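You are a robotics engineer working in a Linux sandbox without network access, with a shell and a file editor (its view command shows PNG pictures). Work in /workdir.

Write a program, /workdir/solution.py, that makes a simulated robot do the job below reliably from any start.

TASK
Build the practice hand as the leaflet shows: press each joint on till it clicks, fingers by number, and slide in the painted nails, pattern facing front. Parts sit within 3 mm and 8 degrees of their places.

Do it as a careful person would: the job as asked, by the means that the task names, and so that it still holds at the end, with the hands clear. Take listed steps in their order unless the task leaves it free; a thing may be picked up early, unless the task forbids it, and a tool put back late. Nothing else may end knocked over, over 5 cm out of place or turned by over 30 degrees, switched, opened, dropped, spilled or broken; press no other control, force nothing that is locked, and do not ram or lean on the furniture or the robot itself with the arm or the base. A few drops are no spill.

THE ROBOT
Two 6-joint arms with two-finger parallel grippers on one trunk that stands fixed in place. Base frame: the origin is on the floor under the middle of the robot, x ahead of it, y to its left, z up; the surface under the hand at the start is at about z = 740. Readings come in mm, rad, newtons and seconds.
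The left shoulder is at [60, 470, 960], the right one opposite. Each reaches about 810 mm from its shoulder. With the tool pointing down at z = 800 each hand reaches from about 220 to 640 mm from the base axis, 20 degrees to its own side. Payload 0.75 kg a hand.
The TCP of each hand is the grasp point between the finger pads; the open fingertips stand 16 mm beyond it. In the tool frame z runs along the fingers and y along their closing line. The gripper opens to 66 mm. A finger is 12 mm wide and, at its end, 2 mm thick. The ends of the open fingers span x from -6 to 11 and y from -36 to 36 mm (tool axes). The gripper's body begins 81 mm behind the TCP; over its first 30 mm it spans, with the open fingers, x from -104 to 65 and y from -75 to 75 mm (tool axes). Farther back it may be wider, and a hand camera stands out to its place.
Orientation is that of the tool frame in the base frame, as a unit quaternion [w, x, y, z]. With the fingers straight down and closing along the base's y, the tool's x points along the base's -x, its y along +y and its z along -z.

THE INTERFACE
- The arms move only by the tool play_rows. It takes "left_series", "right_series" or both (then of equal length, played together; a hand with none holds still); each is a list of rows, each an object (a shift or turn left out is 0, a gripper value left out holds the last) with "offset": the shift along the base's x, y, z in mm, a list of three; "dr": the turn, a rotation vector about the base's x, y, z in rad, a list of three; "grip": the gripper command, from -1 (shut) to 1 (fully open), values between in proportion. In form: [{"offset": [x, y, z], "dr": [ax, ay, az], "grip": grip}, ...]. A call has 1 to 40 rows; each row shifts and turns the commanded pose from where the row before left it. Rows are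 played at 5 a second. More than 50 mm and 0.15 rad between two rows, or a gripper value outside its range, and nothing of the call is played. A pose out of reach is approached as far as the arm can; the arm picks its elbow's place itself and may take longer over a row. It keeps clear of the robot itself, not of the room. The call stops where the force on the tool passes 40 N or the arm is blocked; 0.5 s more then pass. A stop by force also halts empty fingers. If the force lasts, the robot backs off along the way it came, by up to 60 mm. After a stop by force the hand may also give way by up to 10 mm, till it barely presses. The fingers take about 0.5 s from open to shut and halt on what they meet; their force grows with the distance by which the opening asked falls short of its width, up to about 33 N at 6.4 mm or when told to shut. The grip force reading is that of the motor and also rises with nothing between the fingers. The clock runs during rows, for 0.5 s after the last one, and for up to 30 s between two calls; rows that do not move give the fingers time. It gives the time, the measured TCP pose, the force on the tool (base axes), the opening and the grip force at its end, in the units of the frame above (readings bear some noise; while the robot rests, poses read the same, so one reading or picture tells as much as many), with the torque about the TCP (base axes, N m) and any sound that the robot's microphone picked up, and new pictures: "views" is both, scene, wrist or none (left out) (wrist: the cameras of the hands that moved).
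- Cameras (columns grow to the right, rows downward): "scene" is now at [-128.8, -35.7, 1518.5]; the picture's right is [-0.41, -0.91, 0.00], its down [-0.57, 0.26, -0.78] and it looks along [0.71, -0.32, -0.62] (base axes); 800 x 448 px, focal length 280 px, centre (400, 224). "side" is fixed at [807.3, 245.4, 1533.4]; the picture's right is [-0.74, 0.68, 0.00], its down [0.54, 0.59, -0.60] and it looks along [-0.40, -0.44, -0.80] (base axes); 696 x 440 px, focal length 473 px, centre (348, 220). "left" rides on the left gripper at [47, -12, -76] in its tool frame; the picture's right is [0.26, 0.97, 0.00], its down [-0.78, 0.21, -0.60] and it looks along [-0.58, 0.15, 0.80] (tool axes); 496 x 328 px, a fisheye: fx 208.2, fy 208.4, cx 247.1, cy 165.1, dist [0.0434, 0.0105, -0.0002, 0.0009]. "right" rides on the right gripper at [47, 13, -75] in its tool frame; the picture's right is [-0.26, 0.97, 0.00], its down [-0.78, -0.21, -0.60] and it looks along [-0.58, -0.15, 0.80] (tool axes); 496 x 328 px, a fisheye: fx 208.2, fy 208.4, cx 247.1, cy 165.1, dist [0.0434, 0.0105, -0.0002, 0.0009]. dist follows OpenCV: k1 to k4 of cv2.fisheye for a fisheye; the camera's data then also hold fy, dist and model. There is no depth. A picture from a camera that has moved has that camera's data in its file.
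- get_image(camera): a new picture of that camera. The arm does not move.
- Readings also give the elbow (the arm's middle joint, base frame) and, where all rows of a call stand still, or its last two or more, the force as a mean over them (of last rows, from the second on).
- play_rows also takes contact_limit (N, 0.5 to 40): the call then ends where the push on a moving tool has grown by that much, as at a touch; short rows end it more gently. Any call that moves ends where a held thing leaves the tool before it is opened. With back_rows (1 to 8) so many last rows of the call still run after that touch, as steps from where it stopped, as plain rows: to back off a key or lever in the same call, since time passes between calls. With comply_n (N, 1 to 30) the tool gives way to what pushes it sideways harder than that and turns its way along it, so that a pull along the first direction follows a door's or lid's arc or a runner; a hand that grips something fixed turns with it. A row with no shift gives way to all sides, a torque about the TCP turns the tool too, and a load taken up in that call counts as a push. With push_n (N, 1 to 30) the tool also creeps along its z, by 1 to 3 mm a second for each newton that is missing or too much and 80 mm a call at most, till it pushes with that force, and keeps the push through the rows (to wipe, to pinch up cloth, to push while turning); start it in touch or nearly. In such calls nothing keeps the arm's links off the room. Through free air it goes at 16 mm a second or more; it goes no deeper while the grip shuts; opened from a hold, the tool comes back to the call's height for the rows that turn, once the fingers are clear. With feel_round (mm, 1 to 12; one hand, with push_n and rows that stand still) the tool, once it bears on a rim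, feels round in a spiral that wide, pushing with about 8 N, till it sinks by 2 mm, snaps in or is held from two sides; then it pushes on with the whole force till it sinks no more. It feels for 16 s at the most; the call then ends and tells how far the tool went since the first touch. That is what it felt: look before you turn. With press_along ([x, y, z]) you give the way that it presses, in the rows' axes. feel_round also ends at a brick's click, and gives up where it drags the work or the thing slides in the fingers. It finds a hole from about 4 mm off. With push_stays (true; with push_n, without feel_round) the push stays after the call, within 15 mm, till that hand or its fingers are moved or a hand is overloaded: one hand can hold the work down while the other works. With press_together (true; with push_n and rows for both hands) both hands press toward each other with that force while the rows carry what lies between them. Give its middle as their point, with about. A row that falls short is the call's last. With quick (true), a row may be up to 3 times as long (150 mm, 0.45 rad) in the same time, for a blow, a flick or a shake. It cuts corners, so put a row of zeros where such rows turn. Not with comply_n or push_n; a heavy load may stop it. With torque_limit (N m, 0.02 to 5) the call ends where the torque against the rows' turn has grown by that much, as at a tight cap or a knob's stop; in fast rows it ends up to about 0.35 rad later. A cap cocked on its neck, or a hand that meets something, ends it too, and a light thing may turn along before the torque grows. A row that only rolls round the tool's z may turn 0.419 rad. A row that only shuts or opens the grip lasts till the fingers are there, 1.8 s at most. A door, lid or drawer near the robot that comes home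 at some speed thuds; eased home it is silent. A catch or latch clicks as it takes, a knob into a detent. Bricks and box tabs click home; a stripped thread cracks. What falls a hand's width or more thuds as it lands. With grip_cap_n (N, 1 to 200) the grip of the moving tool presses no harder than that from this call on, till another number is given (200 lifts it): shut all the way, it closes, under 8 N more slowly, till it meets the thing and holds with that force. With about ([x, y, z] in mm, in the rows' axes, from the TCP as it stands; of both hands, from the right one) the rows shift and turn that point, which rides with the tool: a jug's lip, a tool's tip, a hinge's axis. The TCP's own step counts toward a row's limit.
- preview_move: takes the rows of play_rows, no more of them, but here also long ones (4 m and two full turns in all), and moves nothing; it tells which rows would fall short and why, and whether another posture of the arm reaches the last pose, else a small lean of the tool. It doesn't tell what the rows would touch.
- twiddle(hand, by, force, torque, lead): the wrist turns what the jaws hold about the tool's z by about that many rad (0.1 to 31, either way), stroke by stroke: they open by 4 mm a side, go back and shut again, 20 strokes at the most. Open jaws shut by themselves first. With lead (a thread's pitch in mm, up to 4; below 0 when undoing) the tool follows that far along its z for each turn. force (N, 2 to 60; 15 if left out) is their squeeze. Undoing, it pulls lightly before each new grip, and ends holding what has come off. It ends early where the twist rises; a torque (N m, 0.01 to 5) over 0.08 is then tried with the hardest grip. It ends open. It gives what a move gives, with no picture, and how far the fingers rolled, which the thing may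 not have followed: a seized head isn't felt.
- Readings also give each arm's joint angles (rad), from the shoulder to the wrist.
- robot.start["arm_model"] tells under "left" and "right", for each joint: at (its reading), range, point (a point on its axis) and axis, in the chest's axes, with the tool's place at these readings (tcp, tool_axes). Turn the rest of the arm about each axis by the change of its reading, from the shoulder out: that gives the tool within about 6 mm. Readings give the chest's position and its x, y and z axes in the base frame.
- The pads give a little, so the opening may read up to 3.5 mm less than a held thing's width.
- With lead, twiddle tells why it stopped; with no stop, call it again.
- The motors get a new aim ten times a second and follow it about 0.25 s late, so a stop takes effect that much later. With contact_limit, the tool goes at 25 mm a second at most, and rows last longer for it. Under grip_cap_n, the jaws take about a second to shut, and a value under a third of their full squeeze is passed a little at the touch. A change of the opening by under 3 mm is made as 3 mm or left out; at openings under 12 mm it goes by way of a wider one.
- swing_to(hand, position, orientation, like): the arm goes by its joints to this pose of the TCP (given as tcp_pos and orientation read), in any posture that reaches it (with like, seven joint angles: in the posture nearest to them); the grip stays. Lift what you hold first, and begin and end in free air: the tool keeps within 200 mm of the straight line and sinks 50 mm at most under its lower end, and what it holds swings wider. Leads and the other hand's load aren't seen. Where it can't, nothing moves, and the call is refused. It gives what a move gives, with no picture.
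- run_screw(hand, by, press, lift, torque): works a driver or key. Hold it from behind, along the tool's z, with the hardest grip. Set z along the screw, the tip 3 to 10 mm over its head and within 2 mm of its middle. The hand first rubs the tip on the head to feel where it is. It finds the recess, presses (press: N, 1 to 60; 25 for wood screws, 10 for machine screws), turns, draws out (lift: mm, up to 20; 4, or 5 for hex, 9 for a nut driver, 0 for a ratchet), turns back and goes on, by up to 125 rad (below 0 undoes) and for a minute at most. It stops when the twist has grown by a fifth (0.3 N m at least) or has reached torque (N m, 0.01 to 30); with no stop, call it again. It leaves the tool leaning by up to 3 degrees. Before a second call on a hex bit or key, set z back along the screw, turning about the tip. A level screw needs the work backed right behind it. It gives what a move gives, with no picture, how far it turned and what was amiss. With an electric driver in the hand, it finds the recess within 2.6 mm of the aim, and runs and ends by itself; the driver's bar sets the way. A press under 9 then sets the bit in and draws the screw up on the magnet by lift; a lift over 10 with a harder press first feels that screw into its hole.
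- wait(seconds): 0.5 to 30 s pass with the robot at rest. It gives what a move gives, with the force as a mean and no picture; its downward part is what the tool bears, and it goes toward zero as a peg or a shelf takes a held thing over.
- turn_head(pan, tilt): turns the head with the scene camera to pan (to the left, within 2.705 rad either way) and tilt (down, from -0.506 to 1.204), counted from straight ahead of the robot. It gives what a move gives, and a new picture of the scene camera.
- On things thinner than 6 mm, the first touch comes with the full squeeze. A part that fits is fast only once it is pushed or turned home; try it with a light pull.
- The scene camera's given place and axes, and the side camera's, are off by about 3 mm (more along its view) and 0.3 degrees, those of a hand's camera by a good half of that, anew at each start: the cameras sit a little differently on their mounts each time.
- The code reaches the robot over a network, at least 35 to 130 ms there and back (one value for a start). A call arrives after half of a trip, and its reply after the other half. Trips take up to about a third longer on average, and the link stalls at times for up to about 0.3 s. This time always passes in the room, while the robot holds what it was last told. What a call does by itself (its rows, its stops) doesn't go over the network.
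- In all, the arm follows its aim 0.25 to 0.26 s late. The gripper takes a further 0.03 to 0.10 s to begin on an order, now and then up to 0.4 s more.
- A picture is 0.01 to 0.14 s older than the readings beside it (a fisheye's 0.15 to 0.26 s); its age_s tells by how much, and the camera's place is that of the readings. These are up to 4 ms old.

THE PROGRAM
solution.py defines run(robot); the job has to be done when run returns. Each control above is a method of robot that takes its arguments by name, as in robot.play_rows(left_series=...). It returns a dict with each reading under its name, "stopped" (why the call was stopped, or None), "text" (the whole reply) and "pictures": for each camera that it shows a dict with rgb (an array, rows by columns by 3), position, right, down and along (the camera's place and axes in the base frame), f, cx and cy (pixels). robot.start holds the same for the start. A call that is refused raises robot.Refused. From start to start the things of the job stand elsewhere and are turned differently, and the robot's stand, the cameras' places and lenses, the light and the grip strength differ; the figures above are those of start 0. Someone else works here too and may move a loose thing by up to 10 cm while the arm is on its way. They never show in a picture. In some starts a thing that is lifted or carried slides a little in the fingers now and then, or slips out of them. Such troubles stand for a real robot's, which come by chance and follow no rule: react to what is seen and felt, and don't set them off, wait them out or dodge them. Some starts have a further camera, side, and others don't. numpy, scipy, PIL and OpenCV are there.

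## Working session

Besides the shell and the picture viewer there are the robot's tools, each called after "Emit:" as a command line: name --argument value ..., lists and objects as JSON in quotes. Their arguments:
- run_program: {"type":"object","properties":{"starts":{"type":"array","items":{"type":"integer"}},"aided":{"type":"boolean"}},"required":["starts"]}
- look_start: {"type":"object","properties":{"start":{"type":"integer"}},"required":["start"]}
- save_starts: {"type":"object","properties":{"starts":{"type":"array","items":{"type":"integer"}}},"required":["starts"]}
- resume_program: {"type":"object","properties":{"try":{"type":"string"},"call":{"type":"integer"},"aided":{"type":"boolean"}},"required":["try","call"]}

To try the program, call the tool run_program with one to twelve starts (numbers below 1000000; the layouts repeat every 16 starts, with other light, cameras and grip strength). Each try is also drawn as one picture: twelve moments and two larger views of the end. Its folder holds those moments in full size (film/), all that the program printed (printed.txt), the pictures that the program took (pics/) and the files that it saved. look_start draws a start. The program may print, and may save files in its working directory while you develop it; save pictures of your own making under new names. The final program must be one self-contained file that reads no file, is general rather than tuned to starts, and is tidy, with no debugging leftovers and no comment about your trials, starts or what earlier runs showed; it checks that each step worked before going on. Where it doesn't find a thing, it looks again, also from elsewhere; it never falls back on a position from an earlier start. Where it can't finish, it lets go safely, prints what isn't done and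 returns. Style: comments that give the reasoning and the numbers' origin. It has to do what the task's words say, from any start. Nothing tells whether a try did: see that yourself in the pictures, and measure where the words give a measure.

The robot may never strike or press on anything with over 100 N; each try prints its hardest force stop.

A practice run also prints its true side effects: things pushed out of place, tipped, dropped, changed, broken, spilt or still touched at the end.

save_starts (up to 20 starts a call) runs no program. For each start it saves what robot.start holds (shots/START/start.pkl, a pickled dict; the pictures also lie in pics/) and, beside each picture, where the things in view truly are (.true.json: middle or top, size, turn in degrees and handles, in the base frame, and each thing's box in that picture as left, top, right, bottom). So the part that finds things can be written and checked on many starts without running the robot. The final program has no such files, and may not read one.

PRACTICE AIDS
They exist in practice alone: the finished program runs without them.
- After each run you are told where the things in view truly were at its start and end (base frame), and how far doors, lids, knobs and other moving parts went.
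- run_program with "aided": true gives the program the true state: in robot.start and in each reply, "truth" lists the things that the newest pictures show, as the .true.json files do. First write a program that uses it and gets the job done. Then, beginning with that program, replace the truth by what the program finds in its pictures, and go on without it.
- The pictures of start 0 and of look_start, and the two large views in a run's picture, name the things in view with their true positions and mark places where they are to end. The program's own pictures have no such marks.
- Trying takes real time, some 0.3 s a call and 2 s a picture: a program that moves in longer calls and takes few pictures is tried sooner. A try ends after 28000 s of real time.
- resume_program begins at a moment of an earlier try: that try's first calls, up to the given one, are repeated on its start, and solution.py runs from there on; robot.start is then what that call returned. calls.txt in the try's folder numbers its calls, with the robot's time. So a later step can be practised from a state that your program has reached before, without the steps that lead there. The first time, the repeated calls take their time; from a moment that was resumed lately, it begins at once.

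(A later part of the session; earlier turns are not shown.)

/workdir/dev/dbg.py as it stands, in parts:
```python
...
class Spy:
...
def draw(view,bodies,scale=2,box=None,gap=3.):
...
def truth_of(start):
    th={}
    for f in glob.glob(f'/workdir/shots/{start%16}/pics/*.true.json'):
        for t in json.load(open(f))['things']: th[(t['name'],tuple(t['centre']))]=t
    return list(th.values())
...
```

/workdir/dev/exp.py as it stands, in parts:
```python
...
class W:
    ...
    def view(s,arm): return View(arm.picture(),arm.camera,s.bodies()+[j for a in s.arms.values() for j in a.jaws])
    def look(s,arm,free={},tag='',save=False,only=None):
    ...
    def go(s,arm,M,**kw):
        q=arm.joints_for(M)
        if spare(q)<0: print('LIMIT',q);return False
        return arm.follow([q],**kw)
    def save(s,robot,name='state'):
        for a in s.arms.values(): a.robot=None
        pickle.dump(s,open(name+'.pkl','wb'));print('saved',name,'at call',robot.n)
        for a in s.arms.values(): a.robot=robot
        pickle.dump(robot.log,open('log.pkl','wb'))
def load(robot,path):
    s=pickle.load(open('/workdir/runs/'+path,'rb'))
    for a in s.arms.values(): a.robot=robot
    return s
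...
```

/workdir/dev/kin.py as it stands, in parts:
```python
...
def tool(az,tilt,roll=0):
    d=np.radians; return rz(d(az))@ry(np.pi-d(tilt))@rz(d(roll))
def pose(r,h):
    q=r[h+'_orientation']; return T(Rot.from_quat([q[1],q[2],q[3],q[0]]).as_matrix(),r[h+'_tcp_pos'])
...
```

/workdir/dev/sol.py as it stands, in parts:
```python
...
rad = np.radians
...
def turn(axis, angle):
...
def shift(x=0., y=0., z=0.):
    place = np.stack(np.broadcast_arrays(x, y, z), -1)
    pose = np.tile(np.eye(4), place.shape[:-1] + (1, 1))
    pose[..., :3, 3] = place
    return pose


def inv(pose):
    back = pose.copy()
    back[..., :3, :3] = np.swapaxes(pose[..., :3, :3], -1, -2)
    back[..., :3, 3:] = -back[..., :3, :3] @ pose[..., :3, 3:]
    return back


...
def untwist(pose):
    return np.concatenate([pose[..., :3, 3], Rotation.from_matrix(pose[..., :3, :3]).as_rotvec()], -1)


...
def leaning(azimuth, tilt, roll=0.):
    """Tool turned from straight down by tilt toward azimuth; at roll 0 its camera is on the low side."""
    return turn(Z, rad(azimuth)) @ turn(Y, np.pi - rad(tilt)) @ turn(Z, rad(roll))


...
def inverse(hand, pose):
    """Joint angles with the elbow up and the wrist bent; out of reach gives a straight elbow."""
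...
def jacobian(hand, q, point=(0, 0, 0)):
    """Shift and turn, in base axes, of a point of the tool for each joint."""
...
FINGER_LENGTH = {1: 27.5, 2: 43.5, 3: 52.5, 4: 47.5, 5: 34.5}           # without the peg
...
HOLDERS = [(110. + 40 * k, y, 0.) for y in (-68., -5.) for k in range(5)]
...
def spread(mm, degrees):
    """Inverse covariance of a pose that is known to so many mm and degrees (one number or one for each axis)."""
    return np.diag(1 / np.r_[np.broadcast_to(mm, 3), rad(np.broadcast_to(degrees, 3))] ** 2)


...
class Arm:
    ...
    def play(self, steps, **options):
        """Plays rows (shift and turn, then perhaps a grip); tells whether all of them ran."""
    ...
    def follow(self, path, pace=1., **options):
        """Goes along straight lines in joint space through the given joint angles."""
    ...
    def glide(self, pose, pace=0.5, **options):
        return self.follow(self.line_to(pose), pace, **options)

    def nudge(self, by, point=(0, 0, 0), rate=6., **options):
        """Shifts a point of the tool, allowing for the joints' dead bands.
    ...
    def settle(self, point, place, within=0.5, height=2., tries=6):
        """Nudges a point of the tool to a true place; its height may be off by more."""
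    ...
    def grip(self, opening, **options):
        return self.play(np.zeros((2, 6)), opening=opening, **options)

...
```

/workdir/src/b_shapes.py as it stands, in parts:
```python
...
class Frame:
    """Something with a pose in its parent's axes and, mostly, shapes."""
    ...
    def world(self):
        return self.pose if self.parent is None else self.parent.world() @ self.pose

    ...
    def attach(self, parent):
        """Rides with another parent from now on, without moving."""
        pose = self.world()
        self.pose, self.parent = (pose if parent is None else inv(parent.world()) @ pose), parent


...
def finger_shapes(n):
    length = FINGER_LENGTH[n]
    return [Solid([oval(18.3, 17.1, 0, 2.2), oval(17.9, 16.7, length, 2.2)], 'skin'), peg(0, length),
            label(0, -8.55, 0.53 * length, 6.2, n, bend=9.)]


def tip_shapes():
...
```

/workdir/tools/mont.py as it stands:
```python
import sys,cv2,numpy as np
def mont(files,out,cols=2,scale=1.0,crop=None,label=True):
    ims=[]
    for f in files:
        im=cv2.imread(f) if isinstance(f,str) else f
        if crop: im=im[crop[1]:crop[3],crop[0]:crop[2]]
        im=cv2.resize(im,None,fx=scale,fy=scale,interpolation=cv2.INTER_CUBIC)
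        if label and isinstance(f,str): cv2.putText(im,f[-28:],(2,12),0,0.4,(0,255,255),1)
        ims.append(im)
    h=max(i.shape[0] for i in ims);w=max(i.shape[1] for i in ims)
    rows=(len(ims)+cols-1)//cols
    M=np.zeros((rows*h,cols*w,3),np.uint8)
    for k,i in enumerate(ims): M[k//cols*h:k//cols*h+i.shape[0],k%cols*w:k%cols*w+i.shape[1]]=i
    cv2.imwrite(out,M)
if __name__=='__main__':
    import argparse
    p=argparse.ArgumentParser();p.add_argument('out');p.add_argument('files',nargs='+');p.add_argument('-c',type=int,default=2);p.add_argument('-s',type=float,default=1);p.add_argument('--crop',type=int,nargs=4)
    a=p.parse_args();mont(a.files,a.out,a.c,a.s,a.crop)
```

```bash
cd /workdir && cat dev/dbg.py dev/exp.py dev/build.py solution.py
```

```text
import sys,pickle,time,json,os,glob
sys.path.insert(0,'/workdir/dev');sys.path.insert(0,'/workdir/tools')
from sol import *
import sol
from mont import mont
np.set_printoptions(precision=2,suppress=True,linewidth=220)
class Spy:
    def __init__(s,robot): s._r=robot;s.start=robot.start;s.Refused=robot.Refused;s.n=0;s.log=[];s.truth=None;s.t=0
    def __getattr__(s,k):
        if k.startswith('__'): raise AttributeError(k)
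        def f(**kw):
            t=time.time();r=getattr(s._r,k)(**kw);s.n+=1;s.t+=time.time()-t
            ex=[l for l in r['text'].split('\n') if l and not l.startswith(('left_','right_','time_s','chest','head','left joints','right joints','truth','stops so far'))]
            ex=[l[:260] for l in ex if not l.startswith('pictures')]
            if ex or r.get('stopped'): print(f'   [{s.n}] TEXT',ex)
            if r.get('truth'): s.truth=r['truth']
            s.log.append((s.n,k,kw,{a:b for a,b in r.items() if a!='pictures'}));return r
        return f
def draw(view,bodies,scale=2,box=None,gap=3.):
    im=cv2.resize((255*(view.image[:,:,::-1]/255)**.8).astype(np.uint8),None,fx=scale,fy=scale,interpolation=cv2.INTER_CUBIC)
    S=view.outline(bodies,gap) if bodies else None
    if S:
        off,w=view.find_edges(S,2)
        for u,o,ww in zip(S['pixel'],off,w):
            col=(0,255,0) if abs(o)<.6 and ww>0 else (0,0,255) if ww>0 else (255,100,0)
            cv2.circle(im,tuple(np.round(((u+.5)*scale-.5)*4).astype(int)),3 if scale<4 else 5,col,-1,cv2.LINE_AA,2)
    if box is not None:
        p=int(200*scale);im=np.pad(im,((p,p),(p,p),(0,0)));b=[int(x*scale)+p for x in box];im=im[b[1]:b[3],b[0]:b[2]]
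    return np.ascontiguousarray(im[::-1,::-1]) if view.fisheye is not None else im
def truth_of(start):
    th={}
    for f in glob.glob(f'/workdir/shots/{start%16}/pics/*.true.json'):
        for t in json.load(open(f))['things']: th[(t['name'],tuple(t['centre']))]=t
    return list(th.values())
def pic_file(path):
    p=json.load(open(path[:-4]+'.json'));p={k:(np.array(v) if isinstance(v,list) else v) for k,v in p.items()};p['rgb']=cv2.imread(path)[:,:,::-1].copy();return p
from dbg import *
def upright(x,y,z,yaw=-90): return shift(x,y,z)@turn(Z,rad(yaw))
def aimed(arm,point,dist,az,tilt,roll=0):
    R=leaning(az,tilt,roll);d=unit(np.array([-.3,-.12*SIDE[arm.hand],.95]))
    return shift(*(np.array(point)-apply(R,arm.mount[:3,3]+dist*d)))@R
class W:
    def __init__(s,robot,start=4):
        s.arms={h:Arm(robot,h) for h in SIDE};s.R,s.L=s.arms['right'],s.arms['left']
        y=-98 if start%16==0 else -48
        s.board=Frame(upright(543,y,748),None,board_shapes());s.stand=Frame(shift(),s.board,stand_shapes());s.parts=[];s.k=0
    def bodies(s): return [s.board,s.stand]+s.parts
    def view(s,arm): return View(arm.picture(),arm.camera,s.bodies()+[j for a in s.arms.values() for j in a.jaws])
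    def look(s,arm,free={},tag='',save=False,only=None):
        v=s.view(arm);n=len(arm.sightings);before=arm.tool.pose.copy();t=time.time()
        B=only or s.bodies()
        if n==0:
            best=None
            for d4,d6 in((0,0),(.07,0),(-.07,0),(0,.07),(0,-.07),(.07,-.07),(-.07,.07)):
                arm.tool.pose=arm.pose_at(arm.q+[0,0,0,d4,0,d6])
                f=Fit([v],[s.board,s.stand],{arm.tool:spread(12,4)},(10,6,4,2),30)
                if best is None or f.hits.sum()>best[0].hits.sum(): best=f,arm.tool.pose
                if f.share()>.75: break
            f,arm.tool.pose=best
        elif n<6: f=Fit([v],B,{arm.tool:spread(6,2),**free},(8,5,3,2),16)
        else: f=Fit([v],B,{arm.tool:spread(1.5,.5),**free},(4,3,2),0)
        d=step_between(before,arm.tool.pose)
        print(tag,arm.hand,'share %.2f n %d'%(f.share(),f.tried.sum()),'dmm',d[:3],'ddeg',np.degrees(d[3:]),'sd',np.sqrt(np.diag(f.covariance(arm.tool)))[:3],'%.2fs'%(time.time()-t))
        if f.share()>.5: arm.learn(np.linalg.inv(f.covariance(arm.tool)))
        else: arm.tool.pose=before
        if save: s.k+=1;cv2.imwrite(f'ov{s.k:02d}_{tag}.png',draw(v,s.bodies()))
        return v,f
    def go(s,arm,M,**kw):
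        q=arm.joints_for(M)
        if spare(q)<0: print('LIMIT',q);return False
        return arm.follow([q],**kw)
    def save(s,robot,name='state'):
        for a in s.arms.values(): a.robot=None
        pickle.dump(s,open(name+'.pkl','wb'));print('saved',name,'at call',robot.n)
        for a in s.arms.values(): a.robot=robot
        pickle.dump(robot.log,open('log.pkl','wb'))
def load(robot,path):
    s=pickle.load(open('/workdir/runs/'+path,'rb'))
    for a in s.arms.values(): a.robot=robot
    return s
def tour(w,arm):
    s=SIDE[arm.hand]
    for x,y,dist,az,tilt,roll in((520,-150,260,10,5,0),(530,-120,240,60,25,0),(540,-250,220,-20,15,0),(520,-200,230,100,25,0),(560,-200,220,30,35,0),(500,-260,230,20,10,-120),(530,-60,230,30,40,0),(520,-220,220,60,10,100)):
        if s<0: y=-y-110
        w.go(arm,aimed(arm,(x,y,750),dist,az*s,tilt,roll*s));w.look(arm,tag='cal')
    print(arm.errors/TOLERANCES)
import glob,sys
def source(): return ''.join(open(f).read() for f in sorted(glob.glob('/workdir/src/[a-z]_*.py')))
if __name__=='__main__':
    open('/workdir/dev/sol.py','w').write(source())
import sys; sys.path.insert(0,'/workdir/dev')
from exp import *
def run(robot):
    robot=Spy(robot);w=load(robot,'011_start4/state.pkl');R,L=w.R,w.L
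    for az,tilt in((0,35),(85,35)):
        w.go(R,shift(470,-100,860)@leaning(az,tilt))
        R.glide(shift(470,-100,785)@leaning(az,tilt));w.look(R)
        R.settle((0,0,0),np.array([470,-100,768.]));print('at',R.tool.pose[:3,3],R.q,R.force)
        R.nudge([0,0,-15],contact_limit=4);print('touch',R.tool.pose[:3,3],R.force);q0=R.q.copy();c=R.read.copy()
        for k in range(12):
            if not R.play([np.r_[0,0,-4,0,0,0]]+[np.zeros(6)]*2): break
            c=shift(0,0,-4)@c;F=np.r_[R.reply['right_mean force'],R.reply['right_wrist_torque']]
            print(k,R.tool.pose[:3,3],F,'lag',np.round(1000*(R.q-inverse('right',c))),'dq',np.round(1000*(R.q-q0)))
            if norm(F[:3])>30: break
        w.look(R)
        R.play([np.r_[0,0,15,0,0,0]]*6)
        R.glide(shift(470,-100,775)@leaning(az,tilt));R.nudge([0,0,-25],contact_limit=4);print('touch',R.tool.pose[:3,3],R.force)
        for F in(5,10,15,20,25):
            R.play(np.zeros((12,6)),push_n=F,press_along=[0,0,-1],push_stays=True);print(F,R.tool.pose[:3,3],R.force,R.reply.get('right_mean force'),np.round(1000*(R.q-q0)))
        R.play([np.r_[0,0,15,0,0,0]]*6)
```

View /workdir/start0/pics/000_scene.png

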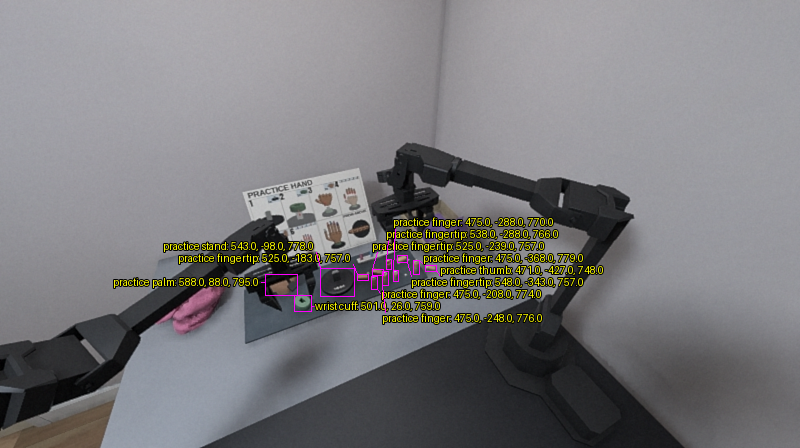

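View /workdir/start0/pics/000_side.png

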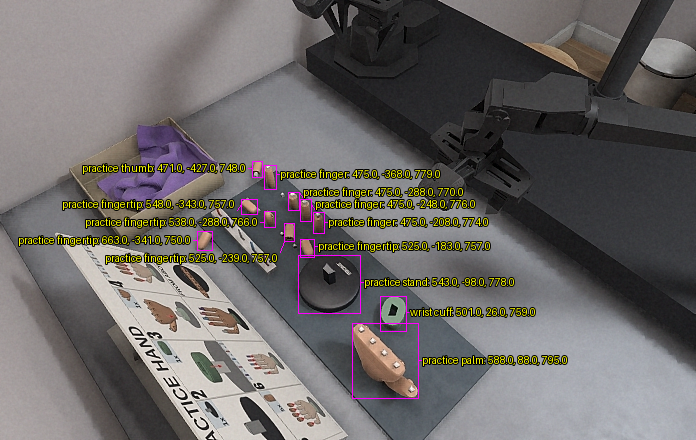

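```bash
cd /workdir && cat tools/summ.py tools/mont.py; python -c "
import sys;sys.path.insert(0,'dev')
from dbg import *
for t in truth_of(4): print({k:v for k,v in t.items() if k not in('box',)})
" | cut -c1-260; ls runs/011_start4 runs/011_start4/pics | head -50; ls v | tail -50
```

```text
import json,glob,pickle,sys
for s in range(16):
    d=pickle.load(open(f'shots/{s}/start.pkl','rb'))
    th={}
    for f in glob.glob(f'shots/{s}/pics/*.true.json'):
        for t in json.load(open(f))['things']:
            th[(t['name'],tuple(t['centre']))]=t
    print('==',s,list(d['pictures']),d['left_tcp_pos'],d['right_tcp_pos'],d['head pan, tilt'],d['pictures']['scene']['position'], d['chest position'])
    for k in sorted(th):
        t=th[k]; print('   ',t['name'],t['centre'],t['size'],t['yaw'],t['tilt'],t['foot_top_z'],{a:b for a,b in t.items() if a not in('name','centre','size','yaw','tilt','foot_top_z','box')})
import sys,cv2,numpy as np
def mont(files,out,cols=2,scale=1.0,crop=None,label=True):
    ims=[]
    for f in files:
        im=cv2.imread(f) if isinstance(f,str) else f
        if crop: im=im[crop[1]:crop[3],crop[0]:crop[2]]
        im=cv2.resize(im,None,fx=scale,fy=scale,interpolation=cv2.INTER_CUBIC)
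        if label and isinstance(f,str): cv2.putText(im,f[-28:],(2,12),0,0.4,(0,255,255),1)
        ims.append(im)
    h=max(i.shape[0] for i in ims);w=max(i.shape[1] for i in ims)
    rows=(len(ims)+cols-1)//cols
    M=np.zeros((rows*h,cols*w,3),np.uint8)
    for k,i in enumerate(ims): M[k//cols*h:k//cols*h+i.shape[0],k%cols*w:k%cols*w+i.shape[1]]=i
    cv2.imwrite(out,M)
if __name__=='__main__':
    import argparse
    p=argparse.ArgumentParser();p.add_argument('out');p.add_argument('files',nargs='+');p.add_argument('-c',type=int,default=2);p.add_argument('-s',type=float,default=1);p.add_argument('--crop',type=int,nargs=4)
    a=p.parse_args();mont(a.files,a.out,a.c,a.s,a.crop)
{'name': 'wrist cuff', 'centre': [499.0, 63.0, 759.0], 'size': [57.0, 42.0, 22.0], 'yaw': 16.0, 'tilt': 0, 'foot_top_z': [748.0, 770.0]}
{'name': 'painted nail', 'centre': [605.0, -238.0, 769.0], 'size': [12.0, 2.0, 38.0], 'yaw': -90.0, 'tilt': 0, 'foot_top_z': [750.0, 788.0]}
{'name': 'painted nail', 'centre': [605.0, -318.0, 769.0], 'size': [12.0, 2.0, 38.0], 'yaw': -90.0, 'tilt': 0, 'foot_top_z': [750.0, 788.0]}
{'name': 'painted nail', 'centre': [605.0, -198.0, 769.0], 'size': [12.0, 2.0, 38.0], 'yaw': -90.0, 'tilt': 0, 'foot_top_z': [750.0, 788.0]}
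{'name': 'painted nail', 'centre': [605.0, -158.0, 769.0], 'size': [12.0, 2.0, 38.0], 'yaw': -90.0, 'tilt': 0, 'foot_top_z': [750.0, 788.0]}
{'name': 'painted nail', 'centre': [605.0, -278.0, 769.0], 'size': [12.0, 2.0, 38.0], 'yaw': -90.0, 'tilt': 0, 'foot_top_z': [750.0, 788.0]}
{'name': 'practice palm', 'centre': [588.0, 138.0, 795.0], 'size': [135.0, 37.0, 94.0], 'yaw': -90.0, 'tilt': 0, 'foot_top_z': [748.0, 842.0]}
{'name': 'practice thumb', 'centre': [377.0, -273.0, 748.0], 'size': [18.0, 17.0, 37.0], 'yaw': -173.0, 'tilt': 91, 'foot_top_z': [739.0, 757.0]}
{'name': 'practice fingertip', 'centre': [538.0, -158.0, 766.0], 'size': [19.0, 17.0, 36.0], 'yaw': -90.0, 'tilt': 0, 'foot_top_z': [748.0, 784.0]}
{'name': 'practice finger', 'centre': [475.0, -158.0, 774.0], 'size': [18.0, 17.0, 53.0], 'yaw': -90.0, 'tilt': 0, 'foot_top_z': [748.0, 801.0]}
{'name': 'practice fingertip', 'centre': [573.0, -209.0, 757.0], 'size': [19.0, 17.0, 36.0], 'yaw': -146.0, 'tilt': 91, 'foot_top_z': [748.0, 766.0]}
{'name': 'practice finger', 'centre': [457.0, -321.0, 756.0], 'size': [18.0, 17.0, 62.0], 'yaw': -19.0, 'tilt': 90, 'foot_top_z': [748.0, 765.0]}
{'name': 'practice fingertip', 'centre': [538.0, -238.0, 766.0], 'size': [19.0, 17.0, 36.0], 'yaw': -90.0, 'tilt': 0, 'foot_top_z': [748.0, 784.0]}
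{'name': 'practice finger', 'centre': [475.0, -198.0, 776.0], 'size': [18.0, 17.0, 57.0], 'yaw': -90.0, 'tilt': 0, 'foot_top_z': [748.0, 805.0]}
{'name': 'practice fingertip', 'centre': [678.0, -248.0, 749.0], 'size': [19.0, 17.0, 36.0], 'yaw': 14.0, 'tilt': 91, 'foot_top_z': [740.0, 758.0]}
{'name': 'practice finger', 'centre': [475.0, -238.0, 770.0], 'size': [18.0, 17.0, 44.0], 'yaw': -90.0, 'tilt': 0, 'foot_top_z': [748.0, 792.0]}
runs/011_start4:
calls.txt
film
film.png
grip.pkl
log.pkl
pics
printed.txt
solution.py
state.pkl

runs/011_start4/pics:
000_left.json
000_left.png
000_right.json
000_right.png
000_scene.json
000_scene.png
000_side.json
000_side.png
003_right.json
003_right.png
006_right.json
006_right.png
008_right.json
008_right.png
011_right.json
011_right.png
012_right.json
012_right.png
014_right.json
014_right.png
015_right.json
015_right.png
019_right.json
019_right.png
021_left.json
021_left.png
024_left.json
024_left.png
026_left.json
026_left.png
029_left.json
029_left.png
031_left.json
031_left.png
034_left.json
034_left.png
037_left.json
037_left.png
a.png
b.png
c.png
d.png
```

```bash
cd /workdir && ls runs/*/pics/*.png | wc -l; ls runs; python - <<'E'
import sys;sys.path.insert(0,'tools')
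import cv2,glob
from mont import mont
fs=['runs/011_start4/pics/%s.png'%k for k in('003_right','008_right','011_right','014_right','021_left','026_left')]
ims=[cv2.imread(f)[::-1,::-1].copy() for f in fs]
mont(ims,'v/a.png',3,1.0)
E
```

```text
340
002_start1
003_start4
004_start4
005_start4
005_start9
006_start4
007_start4
008_start4
009_start4
010_start4
011_start4
012_start4
```

View /workdir/v/a.png

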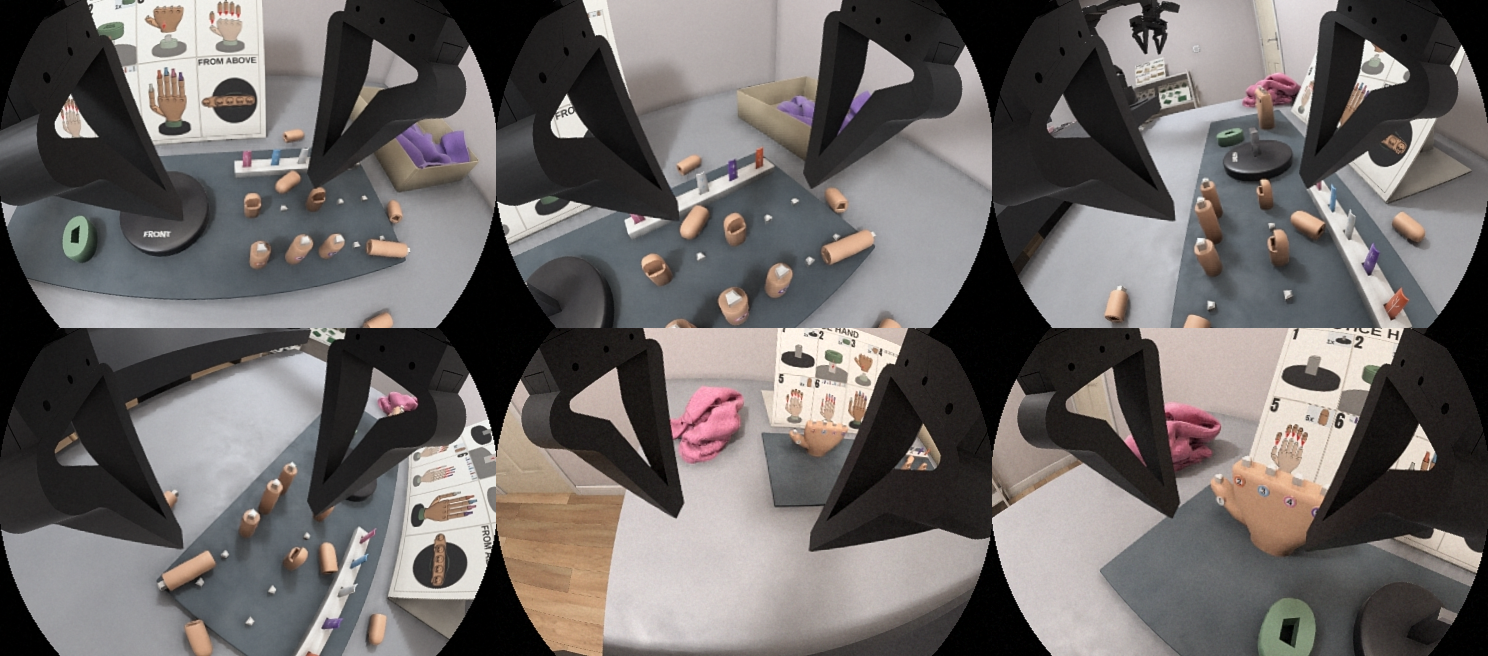

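```bash
cd /workdir && sed -n '68,80p' runs/012_start4/calls.txt | cut -c1-200; wc -l runs/012_start4/calls.txt; head -5 runs/012_start4/printed.txt | cut -c1-200; python - <<'E'
import pickle
L=pickle.load(open('runs/011_start4/log.pkl','rb'))
print(L[-1][3]['text'])
E
```

```text
68 114.2 s play_rows
69 114.9 s play_rows
70 115.7 s play_rows
71 118.9 s play_rows
72 124.5 s play_rows
73 126.0 s play_rows
74 127.6 s play_rows
75 128.3 s play_rows
76 129.9 s play_rows
77 130.7 s play_rows
78 131.4 s play_rows
79 132.2 s play_rows
80 132.9 s play_rows
125 runs/012_start4/calls.txt
 right share 0.49 n 245 dmm [0.49 0.54 0.07] ddeg [ 0.07 -0.02  0.07] sd [0.14 0.44 0.35] 0.02s
at [ 472.05 -100.73  767.17] [ 0.88  0.76  1.55 -0.84  0.59  1.56] [-2.8 -5.   2. ]
   [10] TEXT ["stopped in row 3 (right hand): the force on the tool changed by as much as was asked; the commanded pose now lies on the row's line, as far along as the tool got"]
touch [ 472.66 -100.21  765.42] [2.2 2.2 1.2]
0 [ 472.66 -100.11  765.41] [-0.3  -0.22  2.7  -0.11  0.06 -0.03] lag [ -0. -10.   2.  11.   4. -13.] dq [0. 0. 0. 0. 0. 0.]
time_s: 150.8
left_tcp_pos: [308.5, 350.9, 1008.9]
left_orientation: [0.031, 0.177, 0.983, 0.04]
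left_wrist_force: [-1.1, 0.5, -0.8]
left_wrist_torque: [-0.01, -0.05, 0.0]
left_gripper_width: 66.0
left_finger_force: 0.2
left_joint angles: [0.517, -0.281, 0.0, 2.044, -0.098, 1.349, 0.18]
left_elbow: [36.9, 482.9, 1265.1]
right_tcp_pos: [394.4, -143.2, 812.3]
right_orientation: [0.318, -0.146, 0.933, 0.08]
right_wrist_force: [2.9, 2.8, -3.2]
right_wrist_torque: [0.06, 0.01, 0.01]
right_gripper_width: 2.8
right_finger_force: 0.1
right_joint angles: [0.899, 0.419, 0.0, 2.084, -1.466, 0.3, 1.955]
right_elbow: [170.1, -332.0, 1210.1]
right joints allow a turn about the tool's z of: [1.047, -4.887]
chest position: [0.0, 0.0, 959.9]
chest axes: [[1.0, 0.0, 0.0], [0.0, 1.0, 0.0], [0.0, 0.0, 1.0]]
head pan, tilt: [0.124, 1.063]
stops so far: 5, the hardest at 54 N
```

```bash
cd /workdir && cat >> dev/exp.py <<'E'
def resume(robot,path):
    robot=Spy(robot);w=load(robot,path);robot.n=getattr(w,'call',72);return robot,w
_save=W.save
def _s(s,robot,name='state'):
    s.call=robot.n;_save(s,robot,name)
W.save=_s
def snap(w,arm,name,bodies=None,scale=2):
    v=w.view(arm);cv2.imwrite(name+'.png',draw(v,bodies,scale));return v
E
cat > solution.py <<'E'
import sys; sys.path.insert(0,'/workdir/dev')
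from exp import *
def run(robot):
    robot,w=resume(robot,'011_start4/state.pkl');R,L=w.R,w.L
    w.F={n:Frame(shift(*HOLDERS[k]),w.board,finger_shapes(n)) for k,n in enumerate((2,4,5))}
    w.T=[Frame(shift(*HOLDERS[k]),w.board,tip_shapes()) for k in (5,7)]
    w.parts=list(w.F.values())+w.T
    T=w.T[0];F=w.F[2]
    R.grip(34)
    G=inv(turn(Z,rad(-90)))@shift(0,0,20)@leaning(0,35)   # tool in part
    M=T.world()@G
    w.go(R,shift(0,0,90)@M@shift(z=-20));w.look(R,{p:spread(.3,(.5,.5,4)) for p in w.parts},'a',True)
    R.glide(shift(0,0,35)@M);w.look(R,{p:spread(.3,(.5,.5,4)) for p in w.parts},'b',True)
    M=T.world()@G
    print(R.settle((0,0,0),M[:3,3]+[0,0,20]),R.tool.pose[:3,3]-M[:3,3])
    print(R.settle((0,0,0),M[:3,3]),R.tool.pose[:3,3]-M[:3,3])
    w.look(R,{T:spread(.3,(.5,.5,4))},'c',True)
    print('before grip',untwist(inv(T.world())@R.tool.pose@inv(G)),R.force)
    R.grip(0);print('width',R.width,R.reply['right_finger_force'],R.force)
    w.look(R,{T:spread(1,(3,3,4))},'d',True);print('T',untwist(inv(shift(*HOLDERS[5]))@T.pose)*[1,1,1,57,57,57])
    T.attach(R.tool)
    for k in range(6):
        R.nudge([0,0,4]);print('lift',R.tool.pose[:3,3],R.force,R.width)
    p0=T.pose.copy();w.look(R,{T:spread(2,(5,5,5))},'e',True);print('slip',untwist(inv(p0)@T.pose)*[1,1,1,57,57,57])
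    goal=F.world()@shift(z=FINGER_LENGTH[2])
    R.glide(shift(0,0,45)@R.tool.pose)
    R.glide(shift(0,0,28)@goal@inv(T.pose))
    w.look(R,{T:spread(.5,2),F:spread(.3,(.5,.5,4))},'f',True)
    goal=F.world()@shift(z=FINGER_LENGTH[2])
    print('rel',untwist(inv(goal)@T.world())*[1,1,1,57,57,57])
    print(R.settle(T.pose[:3,3],goal[:3,3]+[0,0,14]))
    w.look(R,{T:spread(.5,2),F:spread(.3,(.5,.5,4))},'g',True)
    goal=F.world()@shift(z=FINGER_LENGTH[2])
    print('rel',untwist(inv(goal)@T.world())*[1,1,1,57,57,57])
    w.save(robot)
    print(R.settle(T.pose[:3,3],goal[:3,3]+[0,0,11]))
    for k in range(14):
        ok=R.play([np.r_[0,0,-2,0,0,0]]+[np.zeros(6)]*2)
        print('rel',untwist(inv(goal)@T.world())*[1,1,1,57,57,57],R.reply.get('right_mean force'))
        if not ok: break
    w.look(R,{T:spread(2,5),F:spread(.3,(2,2,4))},'h',True)
    goal=F.world()@shift(z=FINGER_LENGTH[2])
    print('rel',untwist(inv(goal)@T.world())*[1,1,1,57,57,57])
    w.save(robot,'state2')
E
python dev/build.py
```

```text
(no output)
```

Emit:
resume_program --try "011_start4" --call 72

```text
start 4: the program ran to its end; ended at 180 s after 57 calls; force stops 0; side effects: ph tip is still touched; ph tip does not stay where it was left; picture: runs/013_start4/film.png
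truly, at the start (base frame, mm): wrist cuff middle [499.0, 63.0, 759.0], turned 16.0 degrees; painted nail middle [605.0, -238.0, 769.0], turned -90.0 degrees; painted nail middle [605.0, -318.0, 769.0], turned -90.0 degrees; painted nail middle [605.0, -198.0, 769.0], turned -90.0 degrees; painted nail middle [605.0, -158.0, 769.0], turned -90.0 degrees; painted nail middle [605.0, -278.0, 769.0], turned -90.0 degrees; practice palm middle [588.0, 138.0, 795.0], turned -90.0 degrees; practice thumb middle [377.0, -273.0, 748.0], turned -173.0 degrees; practice fingertip middle [538.0, -158.0, 766.0], turned -90.0 degrees; practice finger middle [475.0, -158.0, 774.0], turned -90.0 degrees; practice fingertip middle [573.0, -209.0, 757.0], turned -146.0 degrees; practice finger middle [457.0, -321.0, 756.0], turned -19.0 degrees; practice fingertip middle [538.0, -238.0, 766.0], turned -90.0 degrees; practice finger middle [475.0, -198.0, 776.0], turned -90.0 degrees; practice fingertip middle [678.0, -248.0, 749.0], turned 14.0 degrees; practice finger middle [475.0, -238.0, 770.0], turned -90.0 degrees
truly, at the end (base frame, mm): wrist cuff middle [499.0, 63.0, 759.0], turned 17.0 degrees; painted nail middle [605.0, -318.0, 769.0], turned -90.0 degrees; painted nail middle [605.0, -198.0, 769.0], turned -90.0 degrees; painted nail middle [605.0, -278.0, 769.0], turned -90.0 degrees; practice palm middle [588.0, 138.0, 795.0], turned -90.0 degrees; practice thumb middle [377.0, -273.0, 748.0], turned -173.0 degrees; practice fingertip middle [484.0, -153.0, 819.0], turned -86.0 degrees; practice finger middle [476.0, -157.0, 774.0], turned -90.0 degrees; practice fingertip middle [573.0, -209.0, 757.0], turned -146.0 degrees; practice finger middle [458.0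, -321.0, 756.0], turned -19.0 degrees; practice fingertip middle [538.0, -238.0, 766.0], turned -90.0 degrees; practice finger middle [475.0, -198.0, 776.0], turned -90.0 degrees; practice fingertip middle [678.0, -248.0, 749.0], turned 14.0 degrees; practice finger middle [475.0, -238.0, 770.0], turned -90.0 degrees; practice fingertip middle [512.0, -362.0, 750.0], turned 60.0 degrees; practice stand middle [543.0, -48.0, 778.0], turned -90.0 degrees
a right share 0.77 n 398 dmm [ 0.71  0.61 -0.09] ddeg [ 0.02  0.13 -0.03] sd [0.3  0.29 0.23] 0.03s
b right share 0.73 n 437 dmm [ 0.41 -0.49 -0.37] ddeg [-0.04  0.12 -0.08] sd [0.14 0.15 0.15] 0.04s
True [ 0.24 -0.32 20.11]
False [ 0.85 -0.78 -1.55]
c right share 0.44 n 365 dmm [ 0.22 -0.38 -0.17] ddeg [ 0.49  0.17 -0.49] sd [0.09 0.09 0.09] 0.03s
before grip [ 0.34  0.89 -1.74  0.    0.    0.01] [-3.2 -3.2  1.4]
width 17.6 32.7 [-4.5 -3.9  1.6]
d right share 0.41 n 349 dmm [ 0.34 -0.85 -0.11] ddeg [ 0.21  0.14 -0.68] sd [0.09 0.08 0.08] 0.03s
T [ 0.82  0.29  0.46 -0.01  0.97 -0.58]
lift [ 538.51 -158.94  767.43] [-1.4  0.3 -2.6] 17.6
lift [ 539.78 -158.22  771.44] [ 3.3  3.6 -3.7] 17.6
lift [ 540.54 -157.59  776.75] [ 3.7  4.4 -4.3] 17.6
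lift [ 540.43 -157.8   780.25] [ 4.3  3.7 -3.8] 17.6
lift [ 540.2  -157.89  783.65] [ 3.9  4.4 -3.9] 17.6
lift [ 540.29 -157.91  787.96] [ 4.1  4.5 -3.8] 17.6
e right share 0.67 n 430 dmm [-0.28 -0.12  0.5 ] ddeg [ 0.05 -0.03 -0.08] sd [0.04 0.06 0.08] 0.03s
slip [ 0.26 -0.93  0.05 -0.13 -2.65 -0.4 ]
f right share 0.75 n 588 dmm [-0.46  0.62 -0.34] ddeg [-0.11  0.01  0.04] sd [0.17 0.16 0.15] 0.04s
rel [-1.65  3.52 34.87  0.6   0.6   1.65]
False
g right share 0.78 n 544 dmm [-0.1  -0.17 -0.05] ddeg [ 0.09 -0.17  0.09] sd [0.12 0.13 0.14] 0.04s
rel [ 1.83  0.81 10.5   0.78  0.97  2.24]
saved state at call 108
False
rel [ 0.07  1.29 10.55  0.67  0.66  2.74] [2.58, 3.01, -1.2]
rel [ 0.08  1.23 10.35  0.78  0.89  2.81] [2.9, 3.32, -0.81]
rel [-0.59  2.09 10.66  1.03  1.01  2.85] [2.36, 2.51, -0.16]
rel [-0.78  2.43 10.87  1.14  1.16  2.78] [1.87, 2.09, 0.51]
rel [-1.41  2.86 11.18  1.28  1.46  2.63] [-0.04, 0.63, 1.84]
rel [-1.43  3.21 10.5   1.4   1.43  2.74] [-0.28, 0.47, 2.26]
rel [-1.87  3.79 10.6   1.65  1.51  2.89] [-0.65, 0.24, 3.75]
rel [-2.28  4.55 10.73  1.87  1.66  2.82] [-0.36, 0.17, 6.12]
rel [-2.71  5.01 10.64  2.02  1.67  2.82] [-2.0, -1.52, 8.58]
rel [-2.97  5.78 10.56  2.24  1.76  2.96] [-2.32, -1.41, 9.92]
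rel [-3.25  6.55 10.38  2.5   1.88  3.  ] [-2.9, -2.19, 11.75]
rel [-4.13  7.08 10.39  2.65  1.96  3.14] [-3.38, -2.56, 13.15]
rel [-4.95  8.23 10.52  2.86  2.19  3.21] [-2.54, -2.28, 14.66]
rel [-5.51  9.01 10.33  3.12  2.31  3.25] [-3.21, -2.38, 15.73]
h right share 0.78 n 568 dmm [-0.14 -0.18  0.3 ] ddeg [-0.03  0.07  0.04] sd [0.11 0.14 0.13] 0.04s
rel [-4.67  7.82 10.59  3.56  2.24  2.73]
saved state2 at call 129
```

```bash
cd /workdir && python - <<'E'
import sys;sys.path.insert(0,'dev')
from dbg import *
L=pickle.load(open('runs/013_start4/log.pkl','rb'))
pq=None;pp=None
for n,k,kw,r in L:
    q=np.delete(r['right_joint angles'],2);p=np.array(r['right_tcp_pos'])
    rows=kw['right_series'];s=np.sum([x['offset'] for x in rows],0)
    if pq is not None and n<116 and np.abs(s).sum()>0:
        J=jacobian('right',q);d=np.sum([x['dr'] for x in rows],0)
        print(n,len(rows),'cmd',s,'got',p-pp,'ask',np.round(1000*np.linalg.solve(J,np.r_[s,d])),'dq',np.round(1000*(q-pq)),r['right_wrist_force'])
    pq,pp=q,p
d='runs/013_start4/'
mont([cv2.imread(f)[150:,200:800] for f in sorted(glob.glob(d+'ov*'))[2:]],'v/a.png',3,.8)
E
```

```text
74 5 cmd [127.36 -11.19   0.19] got [120.7  -8.6   2.2] ask [-140.  323. -582.  105.  303.   23.] dq [-152.  259. -450.   90.  234.   42.] [-3.0, -3.2, 1.0]
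76 5 cmd [ 13.86   0.61 -64.52] got [ 12.7   0.4 -63.8] ask [ -19.  155.  -32. -140. -122.  145.] dq [ -19.  143.   -8. -108. -127.  115.] [-4.4, -2.8, 2.7]
78 3 cmd [  1.09   0.04 -15.43] got [  1.3   0.7 -14.9] ask [ -1.  35.  -5. -34. -23.  39.] dq [  0.  31.  -2. -40. -26.  47.] [-2.8, -2.9, 1.8]
79 1 cmd [-0.77 -1.29  3.67] got [ 0.6 -0.9  0. ] ask [ -1. -11.   8.   5.   2.  -6.] dq [-2.  2.  0.  0.  0.  0.] [0.6, 0.4, -0.1]
80 1 cmd [-3.22  3.02 -2.35] got [ 0.7 -0.5  0.2] ask [  9.   4.   3. -11.   0.  19.] dq [ 0.  0.  0. -7.  0. 14.] [1.2, 1.1, 0.3]
81 1 cmd [-1.33  0.86  0.33] got [ 0.  -0.1  0.1] ask [ 3. -2.  3. -2.  1.  4.] dq [ 0.  0.  0. -2.  0.  5.] [1.5, 0.6, -0.4]
82 1 cmd [-1.92  0.91 -2.85] got [-1.4  0.4 -0.8] ask [  4.   4.   5. -11.  -4.  16.] dq [  4.   0.   5. -12.  -2.  17.] [2.7, 1.0, 0.7]
83 5 cmd [ -1.27  -0.49 -24.68] got [ -1.1   0.  -20.3] ask [  1.  52.  -1. -73. -34.  83.] dq [  0.  40.   6. -70. -37.  81.] [-0.4, -0.1, 2.4]
84 1 cmd [ 4.76 -2.36  1.75] got [-1.   0.7 -1.8] ask [-10.   1. -11.  16.   1. -26.] dq [  0.   2.   1.   7.  -3. -11.] [-2.5, -2.1, 1.9]
85 1 cmd [ 1.63 -0.53  0.3 ] got [ 0.5  0.  -0.2] ask [-3.  2. -5.  5.  0. -8.] dq [ 0.  1. -1.  2. -4. -8.] [-4.1, -4.1, 2.9]
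86 1 cmd [ 1.49 -0.25  1.78] got [ 0.8 -0.9 -0.1] ask [ -2.  -2.  -5.   9.   3. -13.] dq [ -4.   0.  -2.   8.   2. -11.] [-4.6, -3.3, 0.0]
87 1 cmd [-1.78  3.33  0.04] got [ 1.  -0.4  1.2] ask [ 8.  2. -4.  1.  6.  5.] dq [ 0.  2. -5.  2.  7.  0.] [-3.5, -3.9, 2.3]
88 1 cmd [-0.43  0.76 -0.7 ] got [ 0.3  0.1 -0.4] ask [ 2.  2. -1. -2.  0.  3.] dq [ 0.  2. -4.  0.  2.  0.] [-3.7, -3.6, 1.4]
92 3 cmd [ 6.21 -0.91 16.28] got [-0.4  0.5  1.3] ask [-10. -25. -18.  57.  27. -72.] dq [ -1.  -2. -14.  53.  14. -66.] [-1.4, 0.3, -2.6]
93 1 cmd [-1.57 -1.31  2.15] got [1.3 0.7 4. ] ask [  0. -10.  12.  -2.  -1.   2.] dq [ 0. -7.  0.  2.  2.  0.] [3.3, 3.6, -3.7]
94 1 cmd [-0.45 -0.47  3.7 ] got [0.8 0.6 5.3] ask [ -0. -10.   4.   7.   4.  -8.] dq [ 0. -9.  0.  5.  4. -5.] [3.7, 4.4, -4.3]
95 1 cmd [-0.32 -0.51  3.78] got [-0.1 -0.2  3.5] ask [ -0. -10.   4.   7.   4.  -9.] dq [  0.  -9.   1.   7.   3. -11.] [4.3, 3.7, -3.8]
96 1 cmd [-0.25 -0.3   3.83] got [-0.2 -0.1  3.4] ask [-0. -9.  2.  8.  5. -9.] dq [ 0. -6.  2.  8.  5. -9.] [3.9, 4.4, -3.9]
97 1 cmd [-0.27 -0.33  3.81] got [0.1 0.  4.3] ask [-0. -9.  2.  8.  5. -9.] dq [  0. -11.   2.   9.   6. -10.] [4.1, 4.5, -3.8]
99 4 cmd [ 1.93  0.89 48.05] got [-0.9 -1.5 42.7] ask [  -1.  -85.  -26.   84.   85. -104.] dq [  -2.  -82.  -16.  110.   90. -133.] [-1.1, 0.1, -3.7]
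100 5 cmd [-66.91   3.54   3.81] got [-58.3   2.9  13.3] ask [ 101. -141.  252. -179.  -79.  262.] dq [  80. -159.  260. -155.  -99.  225.] [4.1, 3.3, -1.5]
102 6 cmd [ -5.57  -3.84 -32.21] got [ -4.2  -2.3 -18.8] ask [   3.   56.   40. -157.  -56.  177.] dq [   4.   24.   48. -144.  -64.  164.] [2.0, 0.7, 2.4]
103 1 cmd [ 2.48 -3.06 -2.  ] got [-0.7  0.8 -2.3] ask [-9.  4.  2. -8. -9.  1.] dq [ 0.  4.  4. -8. -9.  2.] [0.7, 1.8, 1.2]
104 1 cmd [ 2.25 -0.08  1.39] got [-0.3 -0.7 -1.9] ask [ -4.   1.  -7.  12.   2. -17.] dq [-2.  3.  0.  5. -2. -2.] [-2.0, -2.5, 1.5]
105 1 cmd [ 1.22 -0.31  0.69] got [-0.1 -0.7 -1.1] ask [-3. -0. -3.  6.  0. -8.] dq [ -2.   2.   0.  10.   0. -14.] [-3.9, -4.0, 1.2]
106 1 cmd [1.6  1.03 3.93] got [ 1.2 -0.7  1.2] ask [ -1.  -4. -10.  23.   8. -26.] dq [ -2.   0.  -7.  21.   7. -25.] [-3.4, -2.9, -0.3]
107 1 cmd [-2.68  3.19 -4.07] got [ 0.9 -0.3 -1.4] ask [ 10.  10.  -0. -18.  -0.  27.] dq [  0.   4.  -2. -12.   2.  14.] [-2.4, -3.1, 2.2]
109 1 cmd [-0.68  1.64 -1.3 ] got [ 0.3 -0.1 -0.8] ask [ 4.  4. -3. -4.  1.  7.] dq [ 0.  3.  0. -7.  0.  9.] [-3.0, -2.7, 2.6]
110 1 cmd [-1.1   1.35 -0.92] got [-1.6  2.3 -1.3] ask [ 4.  2. -1. -4.  1.  8.] dq [ 7.  4. -1. -2.  2.  7.] [-2.3, -4.6, 2.0]
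111 2 cmd [ 4.08 -0.84 10.55] got [0.7 1.3 2.6] ask [ -8. -18. -13.  49.  16. -61.] dq [  0.   0. -16.  46.  15. -49.] [-1.3, -1.7, -1.9]
112 1 cmd [-0.57 -2.41 -0.87] got [0.5 1.  0.2] ask [ -3.  -3.  10. -10.  -6.   8.] dq [-1.  0.  0. -4. -3. -2.] [1.1, 2.4, -1.6]
113 1 cmd [-0.49 -2.54 -0.15] got [-1.1 -1.5 -1.6] ask [-3. -5. 10. -7. -5.  5.] dq [ 0.  0.  7. -7. -4.  0.] [4.6, 5.1, -2.3]
114 1 cmd [ 0.61 -0.98  0.04] got [ 1.3 -1.6  0.6] ask [-3. -1.  1. -0. -2. -2.] dq [-4. -2.  0.  0. -1.  0.] [4.2, 4.9, -3.1]
115 3 cmd [ 0.  0. -2.] got [0.5 0.5 0.4] ask [ 0.  4.  1. -8. -3.  9.] dq [-2.  0.  2. -7. -4.  7.] [2.8, 3.2, -1.1]
```

View /workdir/v/a.png

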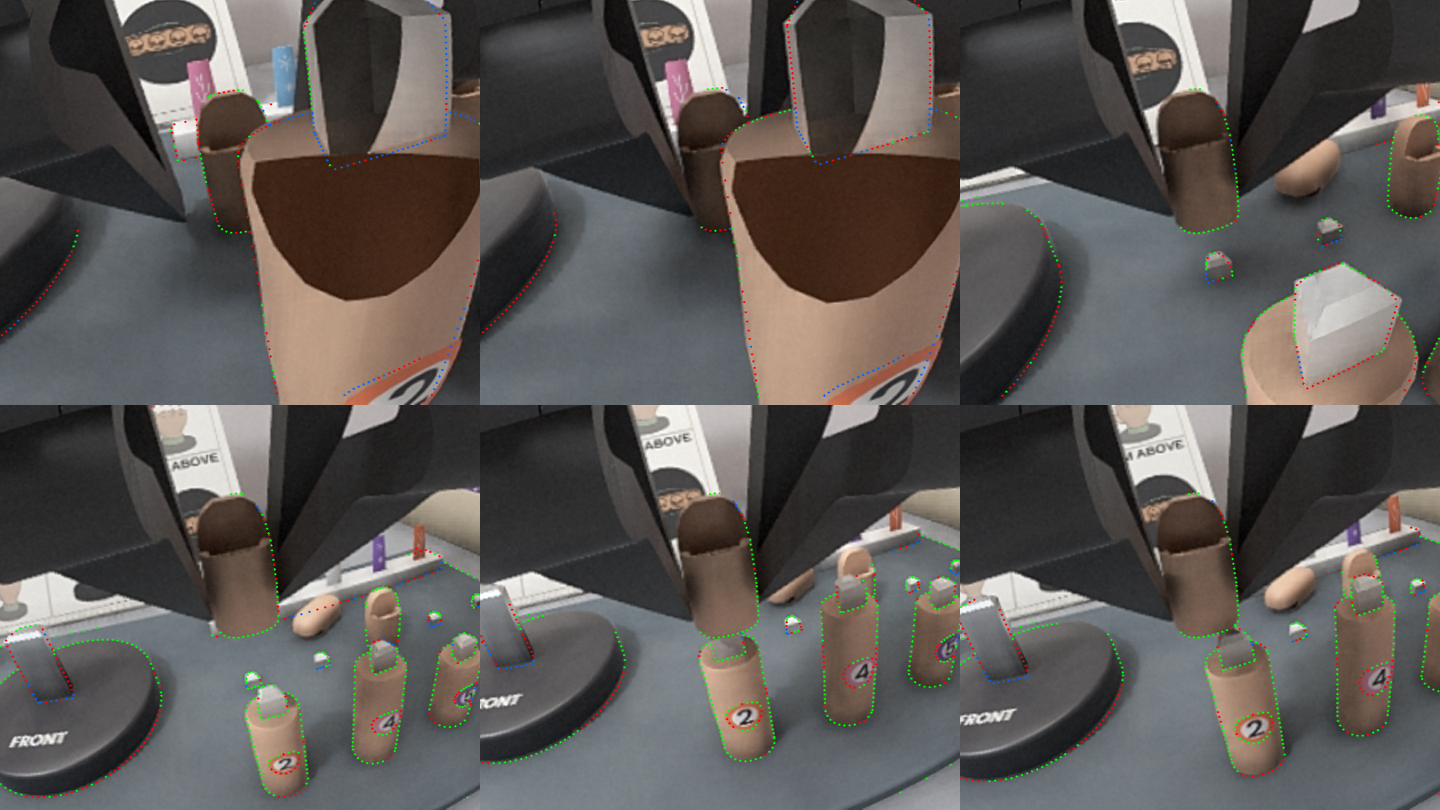

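```bash
cd /workdir && cat > solution.py <<'E'
import sys; sys.path.insert(0,'/workdir/dev')
from exp import *
def run(robot):
    robot=Spy(robot);R,L=Arm(robot,'right'),Arm(robot,'left');rng=np.random.default_rng(1)
    L.follow([inverse('left',shift(300,350,1000)@leaning(-20,0))])
    for p,az,tilt in(((530,-48,930),0,35),((400,-300,880),30,10)):
        R.follow([inverse('right',shift(*p)@leaning(az,tilt))])
        R.play(np.zeros((6,6)));at=np.zeros(3)
        for k in range(45):
            d=rng.normal(size=3)*rng.choice([1.5,4,8])-0.25*at;at+=d
            R.play([np.r_[d/2,0,0,0]]*2+[np.zeros(6)]*3)
            R.play(np.zeros((4,6)))
    pickle.dump(robot.log,open('log.pkl','wb'))
E
```

```text
(no output)
```

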